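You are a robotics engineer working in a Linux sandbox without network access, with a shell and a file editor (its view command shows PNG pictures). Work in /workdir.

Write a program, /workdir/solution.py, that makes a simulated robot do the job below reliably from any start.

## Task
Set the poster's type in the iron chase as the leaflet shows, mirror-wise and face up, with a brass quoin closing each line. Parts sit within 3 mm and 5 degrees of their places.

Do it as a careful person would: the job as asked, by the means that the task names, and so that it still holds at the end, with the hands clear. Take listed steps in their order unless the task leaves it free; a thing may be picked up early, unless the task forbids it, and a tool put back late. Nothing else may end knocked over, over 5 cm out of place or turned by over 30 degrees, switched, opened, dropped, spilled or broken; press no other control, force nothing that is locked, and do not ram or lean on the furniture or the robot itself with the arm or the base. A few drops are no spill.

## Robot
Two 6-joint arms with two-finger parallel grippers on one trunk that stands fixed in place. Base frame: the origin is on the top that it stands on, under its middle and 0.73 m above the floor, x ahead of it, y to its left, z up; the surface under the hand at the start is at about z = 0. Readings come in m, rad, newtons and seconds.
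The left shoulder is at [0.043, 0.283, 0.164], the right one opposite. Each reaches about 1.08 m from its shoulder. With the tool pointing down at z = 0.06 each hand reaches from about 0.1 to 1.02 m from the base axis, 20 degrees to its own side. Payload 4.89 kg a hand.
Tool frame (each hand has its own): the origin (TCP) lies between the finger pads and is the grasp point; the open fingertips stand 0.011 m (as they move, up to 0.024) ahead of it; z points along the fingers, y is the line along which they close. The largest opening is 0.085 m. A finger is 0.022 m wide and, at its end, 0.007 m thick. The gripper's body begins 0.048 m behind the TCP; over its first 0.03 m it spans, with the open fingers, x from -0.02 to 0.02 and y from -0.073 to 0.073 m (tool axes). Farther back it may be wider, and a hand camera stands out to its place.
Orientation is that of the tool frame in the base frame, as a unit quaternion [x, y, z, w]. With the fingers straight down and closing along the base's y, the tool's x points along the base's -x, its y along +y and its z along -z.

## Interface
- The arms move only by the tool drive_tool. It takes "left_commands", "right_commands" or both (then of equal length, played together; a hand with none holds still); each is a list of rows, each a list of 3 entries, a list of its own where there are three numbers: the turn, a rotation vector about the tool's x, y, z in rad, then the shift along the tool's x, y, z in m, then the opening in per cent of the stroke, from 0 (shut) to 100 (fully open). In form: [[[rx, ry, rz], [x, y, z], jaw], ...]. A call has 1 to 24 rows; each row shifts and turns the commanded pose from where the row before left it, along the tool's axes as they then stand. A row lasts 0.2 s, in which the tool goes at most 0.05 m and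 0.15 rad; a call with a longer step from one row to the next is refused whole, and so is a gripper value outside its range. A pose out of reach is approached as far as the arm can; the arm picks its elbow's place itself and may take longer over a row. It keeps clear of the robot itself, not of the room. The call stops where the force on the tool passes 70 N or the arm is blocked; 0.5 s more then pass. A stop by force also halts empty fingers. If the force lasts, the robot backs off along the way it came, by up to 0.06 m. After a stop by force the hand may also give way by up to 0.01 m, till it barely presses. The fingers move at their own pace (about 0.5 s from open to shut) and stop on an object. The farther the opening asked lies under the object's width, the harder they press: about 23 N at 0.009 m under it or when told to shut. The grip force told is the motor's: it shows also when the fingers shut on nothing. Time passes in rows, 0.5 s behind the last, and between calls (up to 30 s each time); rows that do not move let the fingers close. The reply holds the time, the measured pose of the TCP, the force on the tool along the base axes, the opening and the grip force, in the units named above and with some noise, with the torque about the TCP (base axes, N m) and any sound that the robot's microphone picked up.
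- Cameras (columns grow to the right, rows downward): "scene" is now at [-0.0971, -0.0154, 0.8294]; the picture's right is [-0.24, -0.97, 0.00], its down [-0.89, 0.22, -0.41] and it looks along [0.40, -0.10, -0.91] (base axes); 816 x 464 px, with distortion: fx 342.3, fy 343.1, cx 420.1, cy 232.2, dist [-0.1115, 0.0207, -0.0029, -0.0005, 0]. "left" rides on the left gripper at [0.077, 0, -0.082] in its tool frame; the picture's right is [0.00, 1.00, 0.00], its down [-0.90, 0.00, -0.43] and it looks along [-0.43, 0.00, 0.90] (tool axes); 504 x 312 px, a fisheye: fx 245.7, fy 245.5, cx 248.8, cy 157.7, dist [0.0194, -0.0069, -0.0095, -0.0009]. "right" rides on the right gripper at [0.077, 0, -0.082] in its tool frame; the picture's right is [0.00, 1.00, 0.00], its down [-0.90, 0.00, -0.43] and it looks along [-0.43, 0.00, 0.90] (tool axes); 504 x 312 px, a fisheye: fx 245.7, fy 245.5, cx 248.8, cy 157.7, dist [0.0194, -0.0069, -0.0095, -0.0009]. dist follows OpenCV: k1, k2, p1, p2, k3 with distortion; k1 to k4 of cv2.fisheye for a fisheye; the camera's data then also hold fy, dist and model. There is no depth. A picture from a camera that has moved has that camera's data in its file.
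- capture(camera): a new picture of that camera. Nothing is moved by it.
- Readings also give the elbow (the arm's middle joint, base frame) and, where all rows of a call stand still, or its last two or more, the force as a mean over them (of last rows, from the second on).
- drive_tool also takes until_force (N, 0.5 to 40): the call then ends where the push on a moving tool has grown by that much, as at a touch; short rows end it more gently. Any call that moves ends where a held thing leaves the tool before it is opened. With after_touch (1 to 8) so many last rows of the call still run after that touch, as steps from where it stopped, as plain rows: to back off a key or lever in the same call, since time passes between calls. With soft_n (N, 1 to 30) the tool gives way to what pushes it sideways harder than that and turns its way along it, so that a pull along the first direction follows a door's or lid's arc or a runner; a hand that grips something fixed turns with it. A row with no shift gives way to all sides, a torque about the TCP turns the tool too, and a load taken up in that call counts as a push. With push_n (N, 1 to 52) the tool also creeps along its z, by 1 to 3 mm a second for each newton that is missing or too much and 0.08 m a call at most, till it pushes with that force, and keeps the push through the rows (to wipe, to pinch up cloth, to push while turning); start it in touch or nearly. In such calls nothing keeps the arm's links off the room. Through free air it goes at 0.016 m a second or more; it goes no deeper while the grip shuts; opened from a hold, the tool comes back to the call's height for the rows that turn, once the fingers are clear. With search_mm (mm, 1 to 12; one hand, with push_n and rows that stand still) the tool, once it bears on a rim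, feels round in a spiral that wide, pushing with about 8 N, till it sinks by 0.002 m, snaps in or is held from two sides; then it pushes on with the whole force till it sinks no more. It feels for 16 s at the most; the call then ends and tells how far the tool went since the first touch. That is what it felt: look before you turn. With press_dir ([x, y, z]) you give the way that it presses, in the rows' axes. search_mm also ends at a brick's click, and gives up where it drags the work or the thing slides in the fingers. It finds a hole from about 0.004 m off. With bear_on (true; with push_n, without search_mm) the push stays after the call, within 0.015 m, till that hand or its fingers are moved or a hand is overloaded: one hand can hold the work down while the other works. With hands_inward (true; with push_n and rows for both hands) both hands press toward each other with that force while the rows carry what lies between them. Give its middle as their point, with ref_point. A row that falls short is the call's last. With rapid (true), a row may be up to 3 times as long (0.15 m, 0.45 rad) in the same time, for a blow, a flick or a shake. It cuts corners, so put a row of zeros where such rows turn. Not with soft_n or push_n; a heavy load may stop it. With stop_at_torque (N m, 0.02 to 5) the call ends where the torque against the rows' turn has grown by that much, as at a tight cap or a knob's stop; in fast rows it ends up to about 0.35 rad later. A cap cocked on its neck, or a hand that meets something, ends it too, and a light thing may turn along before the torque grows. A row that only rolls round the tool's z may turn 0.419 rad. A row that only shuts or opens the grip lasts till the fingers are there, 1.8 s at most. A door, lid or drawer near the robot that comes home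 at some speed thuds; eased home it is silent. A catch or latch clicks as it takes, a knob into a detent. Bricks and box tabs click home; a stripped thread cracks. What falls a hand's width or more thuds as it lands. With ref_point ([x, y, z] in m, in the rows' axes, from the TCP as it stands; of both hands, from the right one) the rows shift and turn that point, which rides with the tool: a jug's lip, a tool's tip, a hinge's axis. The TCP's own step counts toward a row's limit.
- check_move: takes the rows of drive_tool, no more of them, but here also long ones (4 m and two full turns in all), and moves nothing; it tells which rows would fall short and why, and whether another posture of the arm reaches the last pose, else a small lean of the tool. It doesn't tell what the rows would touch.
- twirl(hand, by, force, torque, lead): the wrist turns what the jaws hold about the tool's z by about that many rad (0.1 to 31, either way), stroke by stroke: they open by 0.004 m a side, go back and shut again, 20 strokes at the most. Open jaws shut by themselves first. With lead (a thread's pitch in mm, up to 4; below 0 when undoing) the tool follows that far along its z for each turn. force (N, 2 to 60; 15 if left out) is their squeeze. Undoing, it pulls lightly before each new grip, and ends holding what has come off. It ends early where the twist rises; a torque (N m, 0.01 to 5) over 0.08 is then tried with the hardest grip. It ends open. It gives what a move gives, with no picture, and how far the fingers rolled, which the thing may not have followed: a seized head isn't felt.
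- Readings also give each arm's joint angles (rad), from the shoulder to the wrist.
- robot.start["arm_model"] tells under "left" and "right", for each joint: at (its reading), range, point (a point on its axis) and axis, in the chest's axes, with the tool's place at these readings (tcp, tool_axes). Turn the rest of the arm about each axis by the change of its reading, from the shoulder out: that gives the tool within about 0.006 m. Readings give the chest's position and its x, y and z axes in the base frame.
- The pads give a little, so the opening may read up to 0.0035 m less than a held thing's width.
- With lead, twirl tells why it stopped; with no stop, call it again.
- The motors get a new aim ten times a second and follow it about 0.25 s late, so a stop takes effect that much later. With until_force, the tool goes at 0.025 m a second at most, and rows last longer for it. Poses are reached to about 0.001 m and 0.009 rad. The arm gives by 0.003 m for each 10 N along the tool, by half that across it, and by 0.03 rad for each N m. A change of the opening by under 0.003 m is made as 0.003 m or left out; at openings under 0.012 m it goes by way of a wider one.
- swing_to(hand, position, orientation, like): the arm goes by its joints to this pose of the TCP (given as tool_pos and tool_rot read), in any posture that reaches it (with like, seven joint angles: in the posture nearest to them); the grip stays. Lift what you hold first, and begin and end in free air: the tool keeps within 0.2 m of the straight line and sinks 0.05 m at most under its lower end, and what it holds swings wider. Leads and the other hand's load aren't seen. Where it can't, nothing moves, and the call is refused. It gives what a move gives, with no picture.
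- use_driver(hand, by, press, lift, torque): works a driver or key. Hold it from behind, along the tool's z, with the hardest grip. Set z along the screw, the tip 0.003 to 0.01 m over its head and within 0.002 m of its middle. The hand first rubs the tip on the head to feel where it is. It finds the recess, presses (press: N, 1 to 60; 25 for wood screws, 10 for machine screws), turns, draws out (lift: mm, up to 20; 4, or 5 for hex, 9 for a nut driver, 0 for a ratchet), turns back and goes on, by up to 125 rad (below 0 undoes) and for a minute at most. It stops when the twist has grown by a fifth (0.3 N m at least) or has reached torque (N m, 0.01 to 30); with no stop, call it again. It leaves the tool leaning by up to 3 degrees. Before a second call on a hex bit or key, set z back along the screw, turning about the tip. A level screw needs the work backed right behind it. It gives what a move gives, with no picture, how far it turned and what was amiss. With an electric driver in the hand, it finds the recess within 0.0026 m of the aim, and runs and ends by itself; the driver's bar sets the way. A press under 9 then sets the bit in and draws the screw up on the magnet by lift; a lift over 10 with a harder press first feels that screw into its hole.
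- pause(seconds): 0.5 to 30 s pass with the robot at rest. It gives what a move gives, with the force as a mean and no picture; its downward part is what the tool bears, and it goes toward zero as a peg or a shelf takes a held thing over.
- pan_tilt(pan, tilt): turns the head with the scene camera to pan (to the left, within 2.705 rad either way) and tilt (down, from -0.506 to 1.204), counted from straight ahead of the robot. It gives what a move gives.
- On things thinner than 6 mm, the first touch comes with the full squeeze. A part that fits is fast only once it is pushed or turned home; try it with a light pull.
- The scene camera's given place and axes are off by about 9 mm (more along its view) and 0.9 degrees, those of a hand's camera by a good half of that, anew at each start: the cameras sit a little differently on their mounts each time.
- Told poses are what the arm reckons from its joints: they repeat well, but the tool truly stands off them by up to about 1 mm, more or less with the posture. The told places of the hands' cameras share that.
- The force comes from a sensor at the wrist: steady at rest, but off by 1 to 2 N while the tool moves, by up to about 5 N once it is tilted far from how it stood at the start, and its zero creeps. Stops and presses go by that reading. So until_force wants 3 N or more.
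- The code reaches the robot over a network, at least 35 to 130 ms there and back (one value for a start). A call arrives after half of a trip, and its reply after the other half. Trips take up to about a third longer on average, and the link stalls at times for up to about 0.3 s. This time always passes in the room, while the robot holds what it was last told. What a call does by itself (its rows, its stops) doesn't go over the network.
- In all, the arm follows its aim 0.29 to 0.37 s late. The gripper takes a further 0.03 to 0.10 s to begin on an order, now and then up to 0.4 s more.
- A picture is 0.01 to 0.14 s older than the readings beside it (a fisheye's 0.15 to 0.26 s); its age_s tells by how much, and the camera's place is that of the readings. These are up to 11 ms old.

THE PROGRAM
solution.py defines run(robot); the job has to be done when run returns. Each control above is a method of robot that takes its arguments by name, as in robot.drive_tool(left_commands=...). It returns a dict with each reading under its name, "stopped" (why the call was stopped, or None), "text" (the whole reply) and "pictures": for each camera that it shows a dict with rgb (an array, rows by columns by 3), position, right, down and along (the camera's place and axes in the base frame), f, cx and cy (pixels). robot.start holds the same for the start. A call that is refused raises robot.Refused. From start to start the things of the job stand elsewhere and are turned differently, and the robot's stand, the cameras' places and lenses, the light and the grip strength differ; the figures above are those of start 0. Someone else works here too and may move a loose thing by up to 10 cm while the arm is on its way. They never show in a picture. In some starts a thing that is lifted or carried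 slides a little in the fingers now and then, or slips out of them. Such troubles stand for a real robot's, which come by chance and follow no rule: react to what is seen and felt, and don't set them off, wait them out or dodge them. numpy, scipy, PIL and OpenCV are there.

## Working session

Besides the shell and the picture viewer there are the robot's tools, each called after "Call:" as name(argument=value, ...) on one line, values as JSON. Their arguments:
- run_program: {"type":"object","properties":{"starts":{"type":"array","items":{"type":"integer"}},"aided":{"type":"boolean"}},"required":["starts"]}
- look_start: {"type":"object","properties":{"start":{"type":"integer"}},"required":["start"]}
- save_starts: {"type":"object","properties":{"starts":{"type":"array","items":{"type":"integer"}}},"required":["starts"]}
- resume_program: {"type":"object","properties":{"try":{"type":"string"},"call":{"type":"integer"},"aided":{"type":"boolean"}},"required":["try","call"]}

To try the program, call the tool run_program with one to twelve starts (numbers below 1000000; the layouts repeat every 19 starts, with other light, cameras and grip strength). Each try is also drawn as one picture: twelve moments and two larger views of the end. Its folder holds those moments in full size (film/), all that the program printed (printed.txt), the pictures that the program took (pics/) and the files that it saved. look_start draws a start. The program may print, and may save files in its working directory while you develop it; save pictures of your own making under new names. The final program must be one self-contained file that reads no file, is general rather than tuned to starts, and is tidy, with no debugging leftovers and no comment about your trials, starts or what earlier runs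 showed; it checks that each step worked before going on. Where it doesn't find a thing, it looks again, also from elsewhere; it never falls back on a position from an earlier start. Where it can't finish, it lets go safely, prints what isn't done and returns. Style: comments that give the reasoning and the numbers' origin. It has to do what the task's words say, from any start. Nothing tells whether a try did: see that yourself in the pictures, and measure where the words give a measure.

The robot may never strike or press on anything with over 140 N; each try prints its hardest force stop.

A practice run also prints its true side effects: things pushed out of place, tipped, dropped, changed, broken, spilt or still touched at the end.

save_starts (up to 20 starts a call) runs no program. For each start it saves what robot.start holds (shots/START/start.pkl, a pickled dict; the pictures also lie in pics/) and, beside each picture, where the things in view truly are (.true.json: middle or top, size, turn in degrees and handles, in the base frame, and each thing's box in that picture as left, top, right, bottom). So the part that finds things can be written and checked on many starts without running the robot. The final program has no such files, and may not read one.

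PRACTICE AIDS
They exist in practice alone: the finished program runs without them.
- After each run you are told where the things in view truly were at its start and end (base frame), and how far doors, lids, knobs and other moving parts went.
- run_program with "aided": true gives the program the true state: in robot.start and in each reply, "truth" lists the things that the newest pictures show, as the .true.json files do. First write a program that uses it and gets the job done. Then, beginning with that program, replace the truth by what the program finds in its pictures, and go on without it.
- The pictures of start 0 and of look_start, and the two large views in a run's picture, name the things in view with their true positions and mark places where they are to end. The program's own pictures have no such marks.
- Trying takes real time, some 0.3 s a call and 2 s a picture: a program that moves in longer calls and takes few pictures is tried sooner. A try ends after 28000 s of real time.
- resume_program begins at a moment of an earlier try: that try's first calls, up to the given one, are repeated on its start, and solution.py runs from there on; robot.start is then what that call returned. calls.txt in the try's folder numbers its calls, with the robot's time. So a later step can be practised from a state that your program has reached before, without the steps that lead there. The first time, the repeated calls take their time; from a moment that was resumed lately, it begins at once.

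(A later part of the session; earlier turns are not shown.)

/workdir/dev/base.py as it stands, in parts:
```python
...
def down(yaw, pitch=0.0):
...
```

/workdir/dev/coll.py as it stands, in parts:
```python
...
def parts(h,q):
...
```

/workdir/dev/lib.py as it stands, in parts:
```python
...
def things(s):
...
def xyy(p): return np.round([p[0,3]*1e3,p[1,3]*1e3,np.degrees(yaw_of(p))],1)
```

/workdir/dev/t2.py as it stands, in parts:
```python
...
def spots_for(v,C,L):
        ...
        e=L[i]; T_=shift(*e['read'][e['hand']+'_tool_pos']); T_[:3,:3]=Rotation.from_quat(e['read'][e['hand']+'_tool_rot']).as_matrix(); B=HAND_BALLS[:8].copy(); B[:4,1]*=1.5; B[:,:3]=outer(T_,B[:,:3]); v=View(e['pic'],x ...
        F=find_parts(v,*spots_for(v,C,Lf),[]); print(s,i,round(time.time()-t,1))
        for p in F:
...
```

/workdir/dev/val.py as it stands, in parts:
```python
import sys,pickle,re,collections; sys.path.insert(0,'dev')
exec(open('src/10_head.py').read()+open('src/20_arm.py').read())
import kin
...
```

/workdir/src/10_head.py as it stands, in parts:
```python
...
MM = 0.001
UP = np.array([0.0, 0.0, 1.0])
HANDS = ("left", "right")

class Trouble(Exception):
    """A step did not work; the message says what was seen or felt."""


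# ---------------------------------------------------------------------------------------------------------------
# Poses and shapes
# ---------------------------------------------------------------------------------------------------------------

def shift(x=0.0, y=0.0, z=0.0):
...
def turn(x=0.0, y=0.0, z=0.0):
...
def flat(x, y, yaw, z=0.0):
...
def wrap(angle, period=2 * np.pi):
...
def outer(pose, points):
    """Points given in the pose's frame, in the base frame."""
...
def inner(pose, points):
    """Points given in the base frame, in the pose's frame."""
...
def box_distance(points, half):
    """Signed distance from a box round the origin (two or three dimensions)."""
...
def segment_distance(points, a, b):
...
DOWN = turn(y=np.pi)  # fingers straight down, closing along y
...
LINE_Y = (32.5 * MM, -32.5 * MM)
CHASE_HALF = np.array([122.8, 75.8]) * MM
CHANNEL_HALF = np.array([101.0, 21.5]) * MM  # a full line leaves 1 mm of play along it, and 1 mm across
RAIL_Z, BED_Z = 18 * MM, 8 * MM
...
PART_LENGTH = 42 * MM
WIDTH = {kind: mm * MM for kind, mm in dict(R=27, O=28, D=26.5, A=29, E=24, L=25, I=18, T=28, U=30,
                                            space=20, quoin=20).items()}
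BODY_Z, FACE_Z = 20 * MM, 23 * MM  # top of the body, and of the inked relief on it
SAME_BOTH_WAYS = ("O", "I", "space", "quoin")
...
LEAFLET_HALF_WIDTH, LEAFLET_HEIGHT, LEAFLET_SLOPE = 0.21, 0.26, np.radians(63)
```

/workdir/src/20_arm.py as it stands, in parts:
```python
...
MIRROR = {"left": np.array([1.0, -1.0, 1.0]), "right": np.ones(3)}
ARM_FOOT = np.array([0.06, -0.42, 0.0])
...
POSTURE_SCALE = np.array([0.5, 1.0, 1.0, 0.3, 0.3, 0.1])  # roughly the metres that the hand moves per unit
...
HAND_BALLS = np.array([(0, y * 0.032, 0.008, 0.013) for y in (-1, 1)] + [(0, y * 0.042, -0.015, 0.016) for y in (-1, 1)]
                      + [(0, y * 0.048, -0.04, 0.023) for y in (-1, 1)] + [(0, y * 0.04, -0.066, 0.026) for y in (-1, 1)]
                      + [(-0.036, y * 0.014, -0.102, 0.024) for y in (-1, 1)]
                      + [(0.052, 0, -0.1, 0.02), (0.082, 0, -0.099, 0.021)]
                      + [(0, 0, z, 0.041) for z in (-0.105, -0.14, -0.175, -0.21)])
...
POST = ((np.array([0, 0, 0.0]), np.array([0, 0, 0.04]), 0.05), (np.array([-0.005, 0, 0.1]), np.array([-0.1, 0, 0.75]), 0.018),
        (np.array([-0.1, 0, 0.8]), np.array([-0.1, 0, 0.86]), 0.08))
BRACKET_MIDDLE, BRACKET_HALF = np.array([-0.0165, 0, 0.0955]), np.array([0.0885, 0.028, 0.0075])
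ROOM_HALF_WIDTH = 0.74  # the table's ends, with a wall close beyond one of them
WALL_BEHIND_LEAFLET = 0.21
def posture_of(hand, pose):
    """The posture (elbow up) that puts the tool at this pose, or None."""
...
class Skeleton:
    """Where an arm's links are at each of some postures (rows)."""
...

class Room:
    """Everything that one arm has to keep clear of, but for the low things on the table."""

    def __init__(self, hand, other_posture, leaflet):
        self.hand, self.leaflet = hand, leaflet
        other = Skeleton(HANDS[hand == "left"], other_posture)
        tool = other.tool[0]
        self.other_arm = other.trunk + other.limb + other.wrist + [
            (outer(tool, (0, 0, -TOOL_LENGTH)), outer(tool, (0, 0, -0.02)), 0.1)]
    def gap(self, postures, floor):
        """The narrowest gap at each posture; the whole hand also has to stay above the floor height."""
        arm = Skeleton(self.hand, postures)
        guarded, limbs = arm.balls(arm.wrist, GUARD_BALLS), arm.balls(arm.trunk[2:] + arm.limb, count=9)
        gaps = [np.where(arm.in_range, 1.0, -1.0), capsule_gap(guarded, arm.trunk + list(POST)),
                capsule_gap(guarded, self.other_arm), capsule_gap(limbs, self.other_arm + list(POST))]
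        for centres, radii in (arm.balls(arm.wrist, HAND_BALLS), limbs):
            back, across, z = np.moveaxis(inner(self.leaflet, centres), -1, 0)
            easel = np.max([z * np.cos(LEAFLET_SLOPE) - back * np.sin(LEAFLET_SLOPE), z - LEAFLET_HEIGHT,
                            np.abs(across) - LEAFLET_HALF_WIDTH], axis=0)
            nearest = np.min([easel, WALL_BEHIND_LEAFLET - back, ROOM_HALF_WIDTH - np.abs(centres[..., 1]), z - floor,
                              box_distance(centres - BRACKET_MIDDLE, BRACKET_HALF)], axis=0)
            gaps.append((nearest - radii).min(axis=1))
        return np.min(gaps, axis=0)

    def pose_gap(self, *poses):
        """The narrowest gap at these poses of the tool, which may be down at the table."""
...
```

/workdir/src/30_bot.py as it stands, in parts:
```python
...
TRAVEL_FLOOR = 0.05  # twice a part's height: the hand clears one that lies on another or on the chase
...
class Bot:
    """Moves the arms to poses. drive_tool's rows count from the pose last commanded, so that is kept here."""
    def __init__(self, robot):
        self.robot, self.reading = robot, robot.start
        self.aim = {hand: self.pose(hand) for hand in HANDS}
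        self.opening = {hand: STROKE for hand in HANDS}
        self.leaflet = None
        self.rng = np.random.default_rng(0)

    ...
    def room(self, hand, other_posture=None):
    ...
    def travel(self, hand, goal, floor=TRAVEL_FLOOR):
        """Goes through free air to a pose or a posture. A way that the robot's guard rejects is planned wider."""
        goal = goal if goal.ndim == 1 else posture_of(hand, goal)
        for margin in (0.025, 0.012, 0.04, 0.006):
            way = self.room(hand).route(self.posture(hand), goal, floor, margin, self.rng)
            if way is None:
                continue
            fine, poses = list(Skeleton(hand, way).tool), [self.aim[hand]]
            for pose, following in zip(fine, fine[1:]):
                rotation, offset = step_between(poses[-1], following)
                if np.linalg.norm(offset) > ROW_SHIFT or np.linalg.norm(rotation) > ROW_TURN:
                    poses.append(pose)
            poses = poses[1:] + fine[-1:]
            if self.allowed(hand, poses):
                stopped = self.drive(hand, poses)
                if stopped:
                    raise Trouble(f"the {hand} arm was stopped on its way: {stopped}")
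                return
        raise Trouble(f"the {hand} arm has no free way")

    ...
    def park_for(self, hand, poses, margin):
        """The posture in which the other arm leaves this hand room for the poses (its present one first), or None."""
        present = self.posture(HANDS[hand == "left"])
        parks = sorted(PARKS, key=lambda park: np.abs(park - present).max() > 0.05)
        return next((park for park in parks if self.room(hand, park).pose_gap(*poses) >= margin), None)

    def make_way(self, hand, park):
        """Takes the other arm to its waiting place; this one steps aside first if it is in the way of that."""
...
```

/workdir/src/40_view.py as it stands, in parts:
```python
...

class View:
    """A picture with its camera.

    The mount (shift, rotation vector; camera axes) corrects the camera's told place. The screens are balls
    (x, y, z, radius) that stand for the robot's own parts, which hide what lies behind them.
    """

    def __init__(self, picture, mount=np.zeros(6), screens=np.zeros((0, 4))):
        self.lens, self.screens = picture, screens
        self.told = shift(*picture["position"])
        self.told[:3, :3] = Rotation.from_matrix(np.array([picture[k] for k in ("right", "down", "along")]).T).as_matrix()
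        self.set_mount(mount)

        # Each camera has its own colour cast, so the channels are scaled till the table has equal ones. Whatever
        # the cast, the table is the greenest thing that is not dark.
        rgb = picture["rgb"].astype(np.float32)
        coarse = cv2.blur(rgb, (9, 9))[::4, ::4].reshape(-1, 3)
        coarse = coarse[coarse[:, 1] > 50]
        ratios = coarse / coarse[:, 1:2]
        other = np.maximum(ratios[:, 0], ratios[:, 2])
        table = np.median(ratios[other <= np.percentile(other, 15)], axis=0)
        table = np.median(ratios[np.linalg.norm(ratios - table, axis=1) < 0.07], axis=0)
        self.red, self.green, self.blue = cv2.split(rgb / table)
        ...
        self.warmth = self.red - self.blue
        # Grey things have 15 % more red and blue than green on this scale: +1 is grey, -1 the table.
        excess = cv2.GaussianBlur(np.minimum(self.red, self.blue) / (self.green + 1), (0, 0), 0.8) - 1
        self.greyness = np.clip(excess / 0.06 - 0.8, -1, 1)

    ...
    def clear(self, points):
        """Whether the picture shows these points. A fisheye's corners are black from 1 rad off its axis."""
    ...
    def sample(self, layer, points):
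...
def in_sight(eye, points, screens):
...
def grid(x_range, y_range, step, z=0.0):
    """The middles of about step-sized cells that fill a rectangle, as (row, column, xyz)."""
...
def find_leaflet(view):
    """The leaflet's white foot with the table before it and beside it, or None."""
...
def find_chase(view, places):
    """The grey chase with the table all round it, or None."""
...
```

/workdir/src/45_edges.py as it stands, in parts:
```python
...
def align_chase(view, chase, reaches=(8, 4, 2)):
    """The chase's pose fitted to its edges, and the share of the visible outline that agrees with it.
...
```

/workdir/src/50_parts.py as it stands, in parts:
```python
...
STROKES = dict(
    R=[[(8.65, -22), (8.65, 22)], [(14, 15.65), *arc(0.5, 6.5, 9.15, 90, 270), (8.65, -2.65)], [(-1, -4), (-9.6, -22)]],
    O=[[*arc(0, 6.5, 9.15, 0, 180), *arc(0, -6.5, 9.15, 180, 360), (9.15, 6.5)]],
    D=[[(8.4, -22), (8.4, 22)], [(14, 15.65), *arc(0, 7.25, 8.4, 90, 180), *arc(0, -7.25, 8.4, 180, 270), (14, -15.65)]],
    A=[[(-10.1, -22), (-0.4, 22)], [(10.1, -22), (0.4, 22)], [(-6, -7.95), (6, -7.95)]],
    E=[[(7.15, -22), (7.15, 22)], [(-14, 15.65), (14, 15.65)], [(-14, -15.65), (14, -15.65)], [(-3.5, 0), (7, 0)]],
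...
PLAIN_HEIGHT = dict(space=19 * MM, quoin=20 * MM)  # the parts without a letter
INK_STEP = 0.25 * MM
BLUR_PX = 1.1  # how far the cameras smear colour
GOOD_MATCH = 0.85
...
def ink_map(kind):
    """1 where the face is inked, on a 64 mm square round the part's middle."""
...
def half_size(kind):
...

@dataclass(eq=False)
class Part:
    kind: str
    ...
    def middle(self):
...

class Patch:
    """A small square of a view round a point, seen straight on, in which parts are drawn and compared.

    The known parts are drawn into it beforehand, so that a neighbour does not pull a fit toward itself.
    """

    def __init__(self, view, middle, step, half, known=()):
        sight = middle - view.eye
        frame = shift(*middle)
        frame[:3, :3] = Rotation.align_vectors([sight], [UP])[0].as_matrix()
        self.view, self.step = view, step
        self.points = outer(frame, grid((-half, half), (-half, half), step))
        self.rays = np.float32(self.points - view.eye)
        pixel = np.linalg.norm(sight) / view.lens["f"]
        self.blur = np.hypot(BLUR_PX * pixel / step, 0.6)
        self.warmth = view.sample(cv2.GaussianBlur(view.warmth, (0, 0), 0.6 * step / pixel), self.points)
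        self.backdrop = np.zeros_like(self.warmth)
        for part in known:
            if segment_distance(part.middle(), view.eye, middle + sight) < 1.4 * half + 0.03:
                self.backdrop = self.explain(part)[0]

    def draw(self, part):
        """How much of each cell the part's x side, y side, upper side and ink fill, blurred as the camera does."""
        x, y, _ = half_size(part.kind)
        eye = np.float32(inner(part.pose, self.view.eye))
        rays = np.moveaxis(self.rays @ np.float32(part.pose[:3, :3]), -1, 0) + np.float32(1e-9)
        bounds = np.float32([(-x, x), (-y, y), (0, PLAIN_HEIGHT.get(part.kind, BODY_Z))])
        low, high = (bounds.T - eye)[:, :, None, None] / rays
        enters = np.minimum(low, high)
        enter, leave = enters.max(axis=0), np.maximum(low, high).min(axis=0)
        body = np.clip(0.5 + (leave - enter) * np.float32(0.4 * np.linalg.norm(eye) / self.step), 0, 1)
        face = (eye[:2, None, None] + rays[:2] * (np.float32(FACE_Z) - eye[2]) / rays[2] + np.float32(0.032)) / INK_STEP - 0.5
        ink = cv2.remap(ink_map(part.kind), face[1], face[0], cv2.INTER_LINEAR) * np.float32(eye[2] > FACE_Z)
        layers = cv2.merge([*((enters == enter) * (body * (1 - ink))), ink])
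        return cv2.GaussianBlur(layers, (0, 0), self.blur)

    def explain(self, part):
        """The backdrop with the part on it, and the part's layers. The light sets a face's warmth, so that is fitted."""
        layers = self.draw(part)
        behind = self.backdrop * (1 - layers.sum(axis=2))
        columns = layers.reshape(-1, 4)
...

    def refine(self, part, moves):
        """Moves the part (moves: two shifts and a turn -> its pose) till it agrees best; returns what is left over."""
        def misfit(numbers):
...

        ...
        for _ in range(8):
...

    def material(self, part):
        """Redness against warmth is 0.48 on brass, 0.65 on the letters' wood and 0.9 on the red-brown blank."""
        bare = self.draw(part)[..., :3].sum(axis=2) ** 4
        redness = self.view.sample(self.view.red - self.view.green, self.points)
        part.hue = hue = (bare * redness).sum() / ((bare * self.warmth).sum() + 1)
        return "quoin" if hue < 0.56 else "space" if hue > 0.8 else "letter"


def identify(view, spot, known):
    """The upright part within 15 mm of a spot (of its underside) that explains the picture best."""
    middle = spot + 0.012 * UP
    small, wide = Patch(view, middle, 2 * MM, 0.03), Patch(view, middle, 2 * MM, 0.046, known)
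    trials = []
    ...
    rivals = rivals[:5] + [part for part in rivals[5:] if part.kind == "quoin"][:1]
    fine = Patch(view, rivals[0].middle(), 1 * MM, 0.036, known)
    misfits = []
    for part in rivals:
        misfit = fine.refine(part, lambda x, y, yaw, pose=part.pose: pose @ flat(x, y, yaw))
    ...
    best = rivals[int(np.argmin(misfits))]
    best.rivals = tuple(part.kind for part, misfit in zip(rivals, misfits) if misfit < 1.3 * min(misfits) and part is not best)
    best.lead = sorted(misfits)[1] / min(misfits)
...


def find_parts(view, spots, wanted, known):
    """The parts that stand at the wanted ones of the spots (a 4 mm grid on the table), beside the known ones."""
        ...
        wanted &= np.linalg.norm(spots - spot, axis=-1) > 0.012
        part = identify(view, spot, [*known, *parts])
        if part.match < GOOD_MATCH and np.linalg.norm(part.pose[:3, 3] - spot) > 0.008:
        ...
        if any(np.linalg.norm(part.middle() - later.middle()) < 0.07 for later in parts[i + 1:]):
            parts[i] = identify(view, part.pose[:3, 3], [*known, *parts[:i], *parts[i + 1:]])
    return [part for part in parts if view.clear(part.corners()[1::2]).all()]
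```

```bash
cd /workdir; python3 - <<'E'
s=open('src/20_arm.py').read()
old=s[s.index("            back, across, z = np.moveaxis(inner(self.leaflet"):s.index("            gaps.append((nearest")]
new='''            nearest = np.min([easel_distance(self.leaflet, centres), box_distance(centres - BRACKET_MIDDLE, BRACKET_HALF),
                              WALL_BEHIND_LEAFLET - inner(self.leaflet, centres)[..., 0],
                              ROOM_HALF_WIDTH - np.abs(centres[..., 1]), centres[..., 2] - floor], axis=0)
'''
s=s.replace(old,new)
s=s.replace('''class Room:''','''def easel_distance(leaflet, points):
    back, across, z = np.moveaxis(inner(leaflet, points), -1, 0)
    return np.max([z * np.cos(LEAFLET_SLOPE) - back * np.sin(LEAFLET_SLOPE), z - LEAFLET_HEIGHT,
                   np.abs(across) - LEAFLET_HALF_WIDTH], axis=0)


class Room:''')
open('src/20_arm.py','w').write(s)

s=open('src/50_parts.py').read()
a=s.index('class Patch:'); b=s.index('    def refine(')
s=s[:a]+'''class Patch:
    """A small square of a view round a point, seen straight on, in which parts are drawn and compared.

    The chase and the known parts are drawn into it beforehand: they may hide some of a part, and a neighbour must
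    not pull a fit toward itself.
    """

    def __init__(self, view, middle, step, half, known=(), chase=None):
        sight = middle - view.eye
        frame = shift(*middle)
        frame[:3, :3] = Rotation.align_vectors([sight], [UP])[0].as_matrix()
        self.view, self.step = view, step
        self.points = outer(frame, grid((-half, half), (-half, half), step))
        self.rays = np.float32(self.points - view.eye)
        pixel = np.linalg.norm(sight) / view.lens["f"]
        self.blur = np.hypot(BLUR_PX * pixel / step, 0.6)
        self.warmth = view.sample(cv2.GaussianBlur(view.warmth, (0, 0), 0.6 * step / pixel), self.points)
        self.backdrop, self.depth = np.zeros_like(self.warmth), np.full_like(self.warmth, 9)  # depth: in ray lengths
        if chase is not None:
            depth = (RAIL_Z - view.eye[2]) / self.rays[..., 2]
            hidden = on_rails(chase, view.eye + self.rays * depth[..., None])
            self.depth[hidden] = depth[hidden]
        for part in sorted(known, key=lambda part: np.linalg.norm(part.middle() - view.eye)):
            if segment_distance(part.middle(), view.eye, middle + sight) < 1.4 * half + 0.03:
                self.backdrop, self.depth = self.explain(part)[0], np.minimum(self.depth, self.cast(part)[1])

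    def cast(self, part):
        """How much of each cell the part's x side, y side, upper side and ink fill, and the part's depth there."""
        x, y, _ = half_size(part.kind)
        eye = np.float32(inner(part.pose, self.view.eye))
        rays = np.moveaxis(self.rays @ np.float32(part.pose[:3, :3]), -1, 0) + np.float32(1e-9)
        bounds = np.float32([(-x, x), (-y, y), (0, PLAIN_HEIGHT.get(part.kind, BODY_Z))])
        low, high = (bounds.T - eye)[:, :, None, None] / rays
        enters = np.minimum(low, high)
        enter, leave = enters.max(axis=0), np.maximum(low, high).min(axis=0)
        body = np.clip(0.5 + (leave - enter) * np.float32(0.4 * np.linalg.norm(eye) / self.step), 0, 1) * (enter < self.depth)
        to_face = (np.float32(FACE_Z) - eye[2]) / rays[2]
        face = (eye[:2, None, None] + rays[:2] * to_face + np.float32(0.032)) / INK_STEP - 0.5
        ink = cv2.remap(ink_map(part.kind), face[1], face[0], cv2.INTER_LINEAR) * ((to_face < self.depth) & (eye[2] > FACE_Z))
        return cv2.merge([*((enters == enter) * (body * (1 - ink))), ink]), np.where(body > 0.5, enter, np.float32(9))

    def draw(self, part):
        return cv2.GaussianBlur(self.cast(part)[0], (0, 0), self.blur)

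    def explain(self, part):
        """The backdrop with the part on it, and the part's layers. The light sets a face's warmth, so that is fitted."""
        layers = self.draw(part)
        behind = self.backdrop * (1 - layers.sum(axis=2))
        columns = layers.reshape(-1, 4)
        shades = np.linalg.solve(columns.T @ columns + np.eye(4), columns.T @ (self.warmth - behind).ravel())
        shades = np.clip(shades, 0, [np.inf, np.inf, np.inf, 0.3 * shades[:3].max().clip(0)])
        return behind + layers @ np.float32(shades), layers

'''+s[b:]
a=s.index('    def material(self'); b=s.index('def identify(')
s=s[:a]+'''    def material(self, part):
        """What the part's upper side is made of. Neither ink nor a glint changes this hue, as both are grey."""
        weights = self.draw(part)[..., 2:].sum(axis=2) ** 6
        redness = self.view.sample(self.view.red - GREY_EXCESS * self.view.green, self.points)
        part.hue = hue = (weights * redness).sum() / ((weights * self.warmth).sum() + 1)
        return "quoin" if hue < 0.39 else "space" if hue > 0.62 else "wood"


'''+s[b:]
s=s.replace('def identify(view, spot, known):','def identify(view, spot, known, chase):').replace("0.046, known)","0.046, known, chase)").replace("0.036, known)","0.036, known, chase)")
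a=s.index('    misfits = []\n'); b=s.index('    best.rivals =')
s=s[:a]+'''    misfits = [fine.refine(part, lambda x, y, yaw, pose=part.pose: pose @ flat(x, y, yaw)) for part in rivals]
    material = fine.material(rivals[int(np.argmin(misfits))])
    hue = rivals[int(np.argmin(misfits))].hue
    for i, part in enumerate(rivals):
        if (material == "wood") != (part.kind in STROKES):
            misfits[i], part.match = 2 * misfits[i], part.match / 2
        elif material != "wood":
            part.kind = material
    best = rivals[int(np.argmin(misfits))]
    best.hue = hue
'''+s[b:]
s=s.replace("def find_parts(view, spots, wanted, known):","def find_parts(view, spots, wanted, known, chase):").replace("[*known, *parts])","[*known, *parts], chase)").replace("*parts[i + 1:]])","*parts[i + 1:]], chase)")
s=s.replace('''@dataclass(eq=False)
class Part:''','''def on_rails(chase, points):
    x, y, _ = np.moveaxis(np.abs(inner(chase, points)), -1, 0)
    return (x < CHASE_HALF[0]) & (y < CHASE_HALF[1]) & ((x > CHANNEL_HALF[0]) | (np.abs(y - LINE_Y[0]) > CHANNEL_HALF[1]))


@dataclass(eq=False)
class Part:''')
open('src/50_parts.py','w').write(s)
s=open('src/40_view.py').read()
s=s.replace('''class View:''','''GREY_EXCESS = 1.15  # how much more red and blue than green a grey thing has once the table is made neutral


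class View:''').replace('''        # Grey things have 15 % more red and blue than green on this scale: +1 is grey, -1 the table.
''','''        # Greyness runs from -1 on the table to +1 on grey and white things.
''')
open('src/40_view.py','w').write(s)
s=open('dev/t2.py').read()
s=s.replace("*spots_for(v,C,Lf),[])","*spots_for(v,C,Lf),[],C)")
open('dev/t2.py','w').write(s)
s=open('src/10_head.py').read()
s=s.replace('''class Trouble(Exception):
    """A step did not work; the message says what was seen or felt."""
''','''class Trouble(Exception):
    """A step did not work; the message says what was seen or felt."""


class NoWay(Trouble):
    """An arm cannot get to a pose; it has not moved."""
''')
open('src/10_head.py','w').write(s)
s=open('src/30_bot.py').read()
s=s.replace('''raise Trouble(f"the {hand} arm has no free way")''','''raise NoWay(f"the {hand} arm has no free way")''')
s=s.replace("        self.leaflet = None\n","        self.leaflet = flat(2.0, 0.0, 0.0)  # until it has been seen, the hands stay above its height\n")
s=s.replace('''        return next((park for park in parks if self.room(hand, park).pose_gap(*poses) >= margin), None)
''','''        return next((park for park in parks if self.room(hand, park).pose_gap(*poses) >= margin), None)
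''')
open('src/30_bot.py','w').write(s)
E
cat > src/60_eyes.py <<'E'


# ---------------------------------------------------------------------------------------------------------------
# Looking round, and keeping track of what lies where
# ---------------------------------------------------------------------------------------------------------------

CAMERA_IN_TOOL = np.array([0.077, 0.0, -0.082])
CLEAR_SIGHT = 0.25  # how far the middle of the picture above the fingers lies from the tool's z
TRAVEL_OPENING = 54 * MM
SPOTS = grid((-0.1, 0.72), (-0.64, 0.64), 0.004)  # the table
CLOSE_DETAIL = 1500  # pixels on a face; a look from 0.18 m gives more


class Eyes:
    def __init__(self, bot):
        self.bot = bot
        self.mounts = {hand: np.zeros(6) for hand in HANDS}
        self.scene_error = np.eye(4)  # takes places on the table to where the head's camera believes them to be
        self.chase = None
        self.loose, self.set = [], []
        self.seen = np.zeros(SPOTS.shape[:2], bool)

    def screens(self, hand, postures=None):
        """Balls that stand for what hides the table from a camera; the guard's capsules less its 15 mm of margin."""
        balls = [np.c_[np.linspace(a, b, 12), np.full(12, r)] for a, b, r in POST[:2]]
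        balls.append(np.c_[np.linspace((-0.08, 0, 0.095), (0.05, 0, 0.095), 6), np.full(6, 0.032)])
        for arm_hand in HANDS:
            arm = Skeleton(arm_hand, (postures or {}).get(arm_hand, self.bot.posture(arm_hand)))
            centres, radii = arm.balls(arm.trunk + arm.limb + arm.wrist, count=8)
            balls.append(np.c_[centres[0], radii - 0.015])
            centres, radii = arm.balls([], HAND_BALLS[:8] if arm_hand == hand else HAND_BALLS)
            balls.append(np.c_[centres[0], radii])
        return np.vstack(balls)

    def picture(self, camera):
        if camera in HANDS:
            # A hand's picture is up to 0.26 s old, so the arm has to have stood still for that long.
            self.bot.reading = self.bot.robot.pause(seconds=0.5)
        picture = self.bot.robot.capture(camera=camera)["pictures"][camera]
        return View(picture, self.mounts.get(camera, np.zeros(6)), self.screens(camera))

    def go_and_look(self, point, distance, hands=HANDS, yaw=None, slant=0.0):
        """Takes a hand's picture of a point, from about the wished side and slant, or else the handiest one."""
        bot, options = self.bot, []
        sight = np.array([-np.sin(CLEAR_SIGHT), 0, np.cos(CLEAR_SIGHT)])
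        for hand, this_yaw, this_slant in product(hands, np.radians(np.arange(0, 360, 22.5)), (0, 0.25, 0.5, 0.7)):
            pose = (shift(*point) @ turn(z=this_yaw) @ turn(y=CLEAR_SIGHT - this_slant) @ DOWN
                    @ shift(*-distance * sight - CAMERA_IN_TOOL))
            posture = posture_of(hand, pose)
            if posture is not None:
                effort = np.abs(posture - bot.posture(hand)) @ POSTURE_SCALE
                options.append((2 * abs(this_slant - slant) + (effort if yaw is None else abs(wrap(this_yaw - yaw))), hand, pose))
        for _, hand, pose in sorted(options, key=lambda option: option[0]):
            park = bot.park_for(hand, [pose], 0.03)
            if park is None or bot.room(hand, park).gap(posture_of(hand, pose), TRAVEL_FLOOR)[0] < 0.005:
                continue
            screens = self.screens(hand, {hand: posture_of(hand, pose), HANDS[hand == "left"]: park})
            round_it = point + 0.02 * np.array([(1, 0, 0), (-1, 0, 0), (0, 1, 0), (0, -1, 0)])
            if in_sight(outer(pose, CAMERA_IN_TOOL), round_it, screens).all():
                with suppress(NoWay):
                    bot.make_way(hand, park)
                    bot.travel(hand, pose)
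                    return self.picture(hand)
        return None

    def get_bearings(self):
        """Finds the chase and the leaflet with the head's camera, then measures them and the hands' cameras."""
        bot = self.bot
        for pan, tilt in ((0.0, 1.15), (0.3, 1.0), (-0.3, 1.0), (0.0, 1.2)):
            bot.robot.pan_tilt(pan=pan, tilt=tilt)
            scene = self.picture("scene")
            leaflet, rough = find_leaflet(scene), find_chase(scene, grid((0.1, 0.55), (-0.4, 0.4), 0.012))
            if leaflet is not None and rough is not None:
                break
        else:
            raise Trouble("the chase or the leaflet is not to be seen")
        bot.leaflet, self.chase = leaflet, rough
        views = [view for hand in HANDS for view in self.calibrate(hand)]
        self.scene_error = rough @ np.linalg.inv(self.chase)
        bot.leaflet = np.linalg.inv(self.scene_error) @ leaflet
        view = self.go_and_look(outer(bot.leaflet, (-0.02, 0, 0)), 0.36, yaw=0.0, slant=0.25)
        if view is not None and (leaflet := find_leaflet(view)) is not None:
            bot.leaflet = leaflet
        for view in (views[0], views[-1], view):
            if view is not None:
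                self.take_in(view)

    def calibrate(self, hand):
        """The told place of a hand's camera is off by up to 8 mm. Views of the chase from several sides tell how."""
        toward = self.chase[:3, 3] - ARM_FOOT * MIRROR[hand]
        views, chases = [], []
        wishes = [(1.6, 0.5, 0.26), (0.0, 0.0, 0.3), (0.0, 0.5, 0.21), (-0.8, 0.0, 0.2), (-1.6, 0.25, 0.3),
                  (0.8, 0.25, 0.24), (-0.8, 0.5, 0.28), (0.4, 0.0, 0.25)]
        for side, slant, distance in wishes:
            view = self.go_and_look(outer(self.chase, RAIL_Z * UP), distance, [hand], np.arctan2(*toward[1::-1]) + side, slant)
            chase = view and find_chase(view, outer(self.chase, grid((-0.12, 0.12), (-0.12, 0.12), 0.012)))
            if chase is not None:
                views.append(view)
                chases.append(align_chase(view, chase)[0])
            if len(views) >= 5:
                mount, chase, error = calibrate(views, chases)
                note("calibrated", hand, np.round(mount * 1e3, 1), xyy(chase), round(error, 2), len(views))
                if error < 0.4:  # pixels; a sound fit leaves about 0.1
                    self.mounts[hand], self.chase = mount, chase
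                    return views
                del views[0], chases[0]
        raise Trouble(f"the {hand} camera's views of the chase do not agree")

    def take_in(self, view, held=()):
        """Brings the list of loose parts up to date with what a hand's picture shows well."""
        offsets = SPOTS - view.eye
        wanted = ((np.linalg.norm(offsets[..., :2], axis=-1) < 1.1 * view.eye[2]) & (np.linalg.norm(offsets, axis=-1) < 0.48)
                  & (box_distance(inner(self.chase, SPOTS), CHASE_HALF) > 0.01))
        wanted[wanted] = view.clear(SPOTS[wanted] + 0.012 * UP)
        # The leaflet shows printed blocks, which are none.
        rays = SPOTS[wanted] - np.linspace(0, 0.8, 12)[:, None, None] * offsets[wanted]
        wanted[wanted] = easel_distance(self.bot.leaflet, rays).min(axis=0) > 0.004
        found = find_parts(view, SPOTS, wanted, [*self.set, *held], self.chase)
        note("seen", [(p.kind, *xyy(p.pose), round(p.match, 2), round(p.lead, 2), round(p.hue, 2)) for p in found])
        # A part's whole face is in the picture where its middle lies 28 mm inside the wanted region.
        core = cv2.erode(np.uint8(wanted), cv2.getStructuringElement(cv2.MORPH_ELLIPSE, (15, 15))) > 0
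        self.seen |= core
        for old in list(self.loose):
            gaps = [np.linalg.norm(new.middle() - old.middle()) for new in found]
            if gaps and min(gaps) < 0.018:
                new = found[int(np.argmin(gaps))]
                if min(gaps) < 0.005 and old.detail * old.match ** 8 > 1.3 * new.detail * new.match ** 8:
                    found.remove(new)
                else:
                    self.loose.remove(old)
            elif core.flat[np.linalg.norm(SPOTS - old.middle(), axis=-1).argmin()]:
                self.loose.remove(old)
        self.loose += found

    def unexplained(self):
        """How much warm colour the head's camera sees at each spot where no part is known."""
        view = self.picture("scene")
        warm = view.sample(np.clip(view.warmth / (view.green + 10) - 0.15, 0, 0.3), outer(self.scene_error, SPOTS + 0.015 * UP))
        warm *= (box_distance(inner(self.chase, SPOTS), CHASE_HALF) > 0.015) & (easel_distance(self.bot.leaflet, SPOTS) > 0.02)
        for part in self.loose:
            warm *= part.distance(SPOTS) > 0.018
        return warm

    def search(self, enough, doubts=lambda part: False):
        """Looks round till enough() holds: where the head's camera sees something, then all over the table."""
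        if enough():
            return
        open_spots = easel_distance(self.bot.leaflet, SPOTS) > 0
        open_spots &= box_distance(inner(self.chase, SPOTS), CHASE_HALF) > 0
        nearness = np.exp(-(np.linalg.norm((SPOTS - self.chase[:3, 3]) / (0.35, 0.5, 1), axis=-1)) ** 2)
        inspected = []
        for _ in range(2):  # a part may be moved to where the first round has been
            self.seen[:] = False
            warm = self.unexplained()
            while not enough():
                doubtful = [part for part in self.loose if part.detail < CLOSE_DETAIL and (doubts(part) or part.match < GOOD_MATCH)
                            and all(np.linalg.norm(part.middle() - point) > 0.02 for point in inspected)]
                blobs = cv2.GaussianBlur(warm * ~self.seen, (0, 0), 3) * ~self.seen
                unseen = cv2.GaussianBlur((open_spots & ~self.seen) * nearness, (0, 0), 8) * (open_spots & ~self.seen)
                if blobs.max() > 0.04:
                    point, distance = SPOTS.reshape(-1, 3)[blobs.argmax()], 0.3
                elif doubtful:
                    point, distance = doubtful[0].middle(), 0.17
                    inspected.append(point)
                elif unseen.max() > 0.05:
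                    point, distance = SPOTS.reshape(-1, 3)[unseen.argmax()], 0.33
                else:
                    break
                note("search", np.round(point, 2), distance, round(blobs.max(), 3), round(unseen.max(), 2))
                self.seen |= np.linalg.norm(SPOTS - point, axis=-1) < 0.04
                view = self.go_and_look(point, distance)
                if view is not None:
                    self.take_in(view)
            if enough():
                return
E
cat > src/70_job.py <<'E'


# ---------------------------------------------------------------------------------------------------------------
# Handling
# ---------------------------------------------------------------------------------------------------------------

FINGER_HALF_WIDTH, FINGER_THICKNESS = 11 * MM, 12 * MM
HOVER = 45 * MM  # from here the hand's camera sees a part whole, in front of the fingers
SQUEEZE = 9 * MM  # asking for this much less than a part's width gives the full 23 N
ENTRY_TILT = 0.13  # puts one end of a part 5.5 mm lower than the other
ENTRY_SIDE, ENTRY_GAP = 2.5 * MM, 4 * MM  # room left to the wall and to the part before; twice what the eyes may err


def tip_length(opening):
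    """How far the fingertips stand ahead of the TCP, as felt on the table."""
    return np.interp(opening / MM, (21, 30, 42, 51, 64, 85), (23.9, 23.2, 21.9, 20.6, 17.6, 10.8)) * MM


@dataclass(eq=False)
class Grip:
    hold: np.ndarray  # the tool's pose in the part's frame
    span: float  # the part's width between the fingers
    opening: float
    skew: float = 0.0  # the closing fingers turn the part by this much
    cost: float = 0.0

    def on(self, pose):
        return pose @ turn(z=self.skew) @ self.hold


def setting_grips(kind):
    """By its ends, so that the fingers stay over the rails, 1.5 mm above them once the part is down.

    The fingers keep 2 mm back from the side that will meet the part before it.
    """
    back = min(0.0, WIDTH[kind] / 2 - FINGER_HALF_WIDTH - 2 * MM)
    return [Grip(shift(back, 0, RAIL_Z - BED_Z + 1.5 * MM) @ turn(z=way) @ DOWN @ shift(z=-tip_length(PART_LENGTH)),
                 PART_LENGTH, TRAVEL_OPENING) for way in (0, np.pi)]


def moving_grips(kind):
    """Any grip that serves to move a part from a tight spot: by its ends or sides, with the hand leaning if need be."""
    grips = []
    for quarter, lean, skew in product(range(4), (0, 0.25, -0.25, 0.5, -0.5, 0.75, -0.75), (0, 0.26, -0.26)):
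        span = WIDTH[kind] if quarter % 2 else PART_LENGTH
        hold = (shift(z=5 * MM + FINGER_HALF_WIDTH * abs(np.sin(lean))) @ turn(z=quarter * np.pi / 2) @ turn(y=lean) @ DOWN
                @ shift(z=-tip_length(span)))
        grips.append(Grip(hold, span, span + (18 * MM if skew else 12 * MM), skew, 2 * abs(lean) + 6 * abs(skew)))
    return grips


class Job:
    def __init__(self, robot):
        self.bot = Bot(robot)
        self.eyes = Eyes(self.bot)
        self.shunned = []  # (hand, pose) that did not work out

    # --- choosing ---

    def low_gap(self, pose, opening, part):
        """The hand's least distance from the chase and the other parts on its way down to a pose, and from the table."""
        outside = opening / 2 + FINGER_THICKNESS
        fingers = [(x, side * y, tip_length(opening) - back, 0) for x, side, y, back in
                   product(np.linspace(-1, 1, 4) * FINGER_HALF_WIDTH, (-1, 1), (opening / 2, outside), (0, 0.01, 0.02, 0.035))]
        balls = np.vstack([fingers, HAND_BALLS[4:]])
        centres = outer(pose, balls[:, :3])
        gaps = [centres[:, 2], box_distance(inner(self.eyes.chase, centres), (*CHASE_HALF, RAIL_Z))]
        gaps += [other.distance(centres) for other in self.eyes.loose + self.eyes.set if other is not part]
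        return (np.min(gaps, axis=0) - balls[:, 3]).min()

    def rate(self, hand, poses):
        """What it costs a hand to go through some poses (inf if it cannot), and where the other arm waits meanwhile."""
        for margin, cost in ((0.025, 0.0), (0.015, 0.7), (0.008, 2.0)):
            park = self.bot.park_for(hand, poses, margin)
            if park is not None:
                postures = [self.bot.posture(hand)] + [posture_of(hand, pose) for pose in poses]
                cost += np.abs(np.diff(postures, axis=0)).sum(axis=0) @ POSTURE_SCALE
                cost += np.abs(park - self.bot.posture(HANDS[hand == "left"])) @ POSTURE_SCALE
                cost += 5 * sum(h == hand and np.abs(pose - shunned).max() < 0.02 for h, shunned in self.shunned for pose in poses)
                return cost, park
        return np.inf, None

    def options(self, part, grips, place=None):
        """The ways (cost, hand, park, part, grip) to take a part, and to bring it to a place if one is given."""
        found = []
        for grip in grips:
            pose = grip.on(part.pose)
            gap = self.low_gap(pose, grip.opening, part)
            if gap < 2.5 * MM:
                continue
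            poses = [pose @ shift(z=-HOVER), pose]
            if place is not None:
                poses += [shift(z=HOVER) @ place @ grip.hold, place @ shift(x=-ENTRY_GAP) @ grip.hold]
            for hand in HANDS:
                cost, park = self.rate(hand, poses)
                if park is not None:
                    found.append((cost + grip.cost + 300 * max(0, 5 * MM - gap), hand, park, part, grip))
        return found

    def setting_options(self, part, place):
        ways = [part] + [replace(part, pose=part.pose @ turn(z=np.pi))] * (part.kind in SAME_BOTH_WAYS)
        return [option for way in ways for option in self.options(way, setting_grips(part.kind), place)]
E
echo
```

```text
(no output)
```

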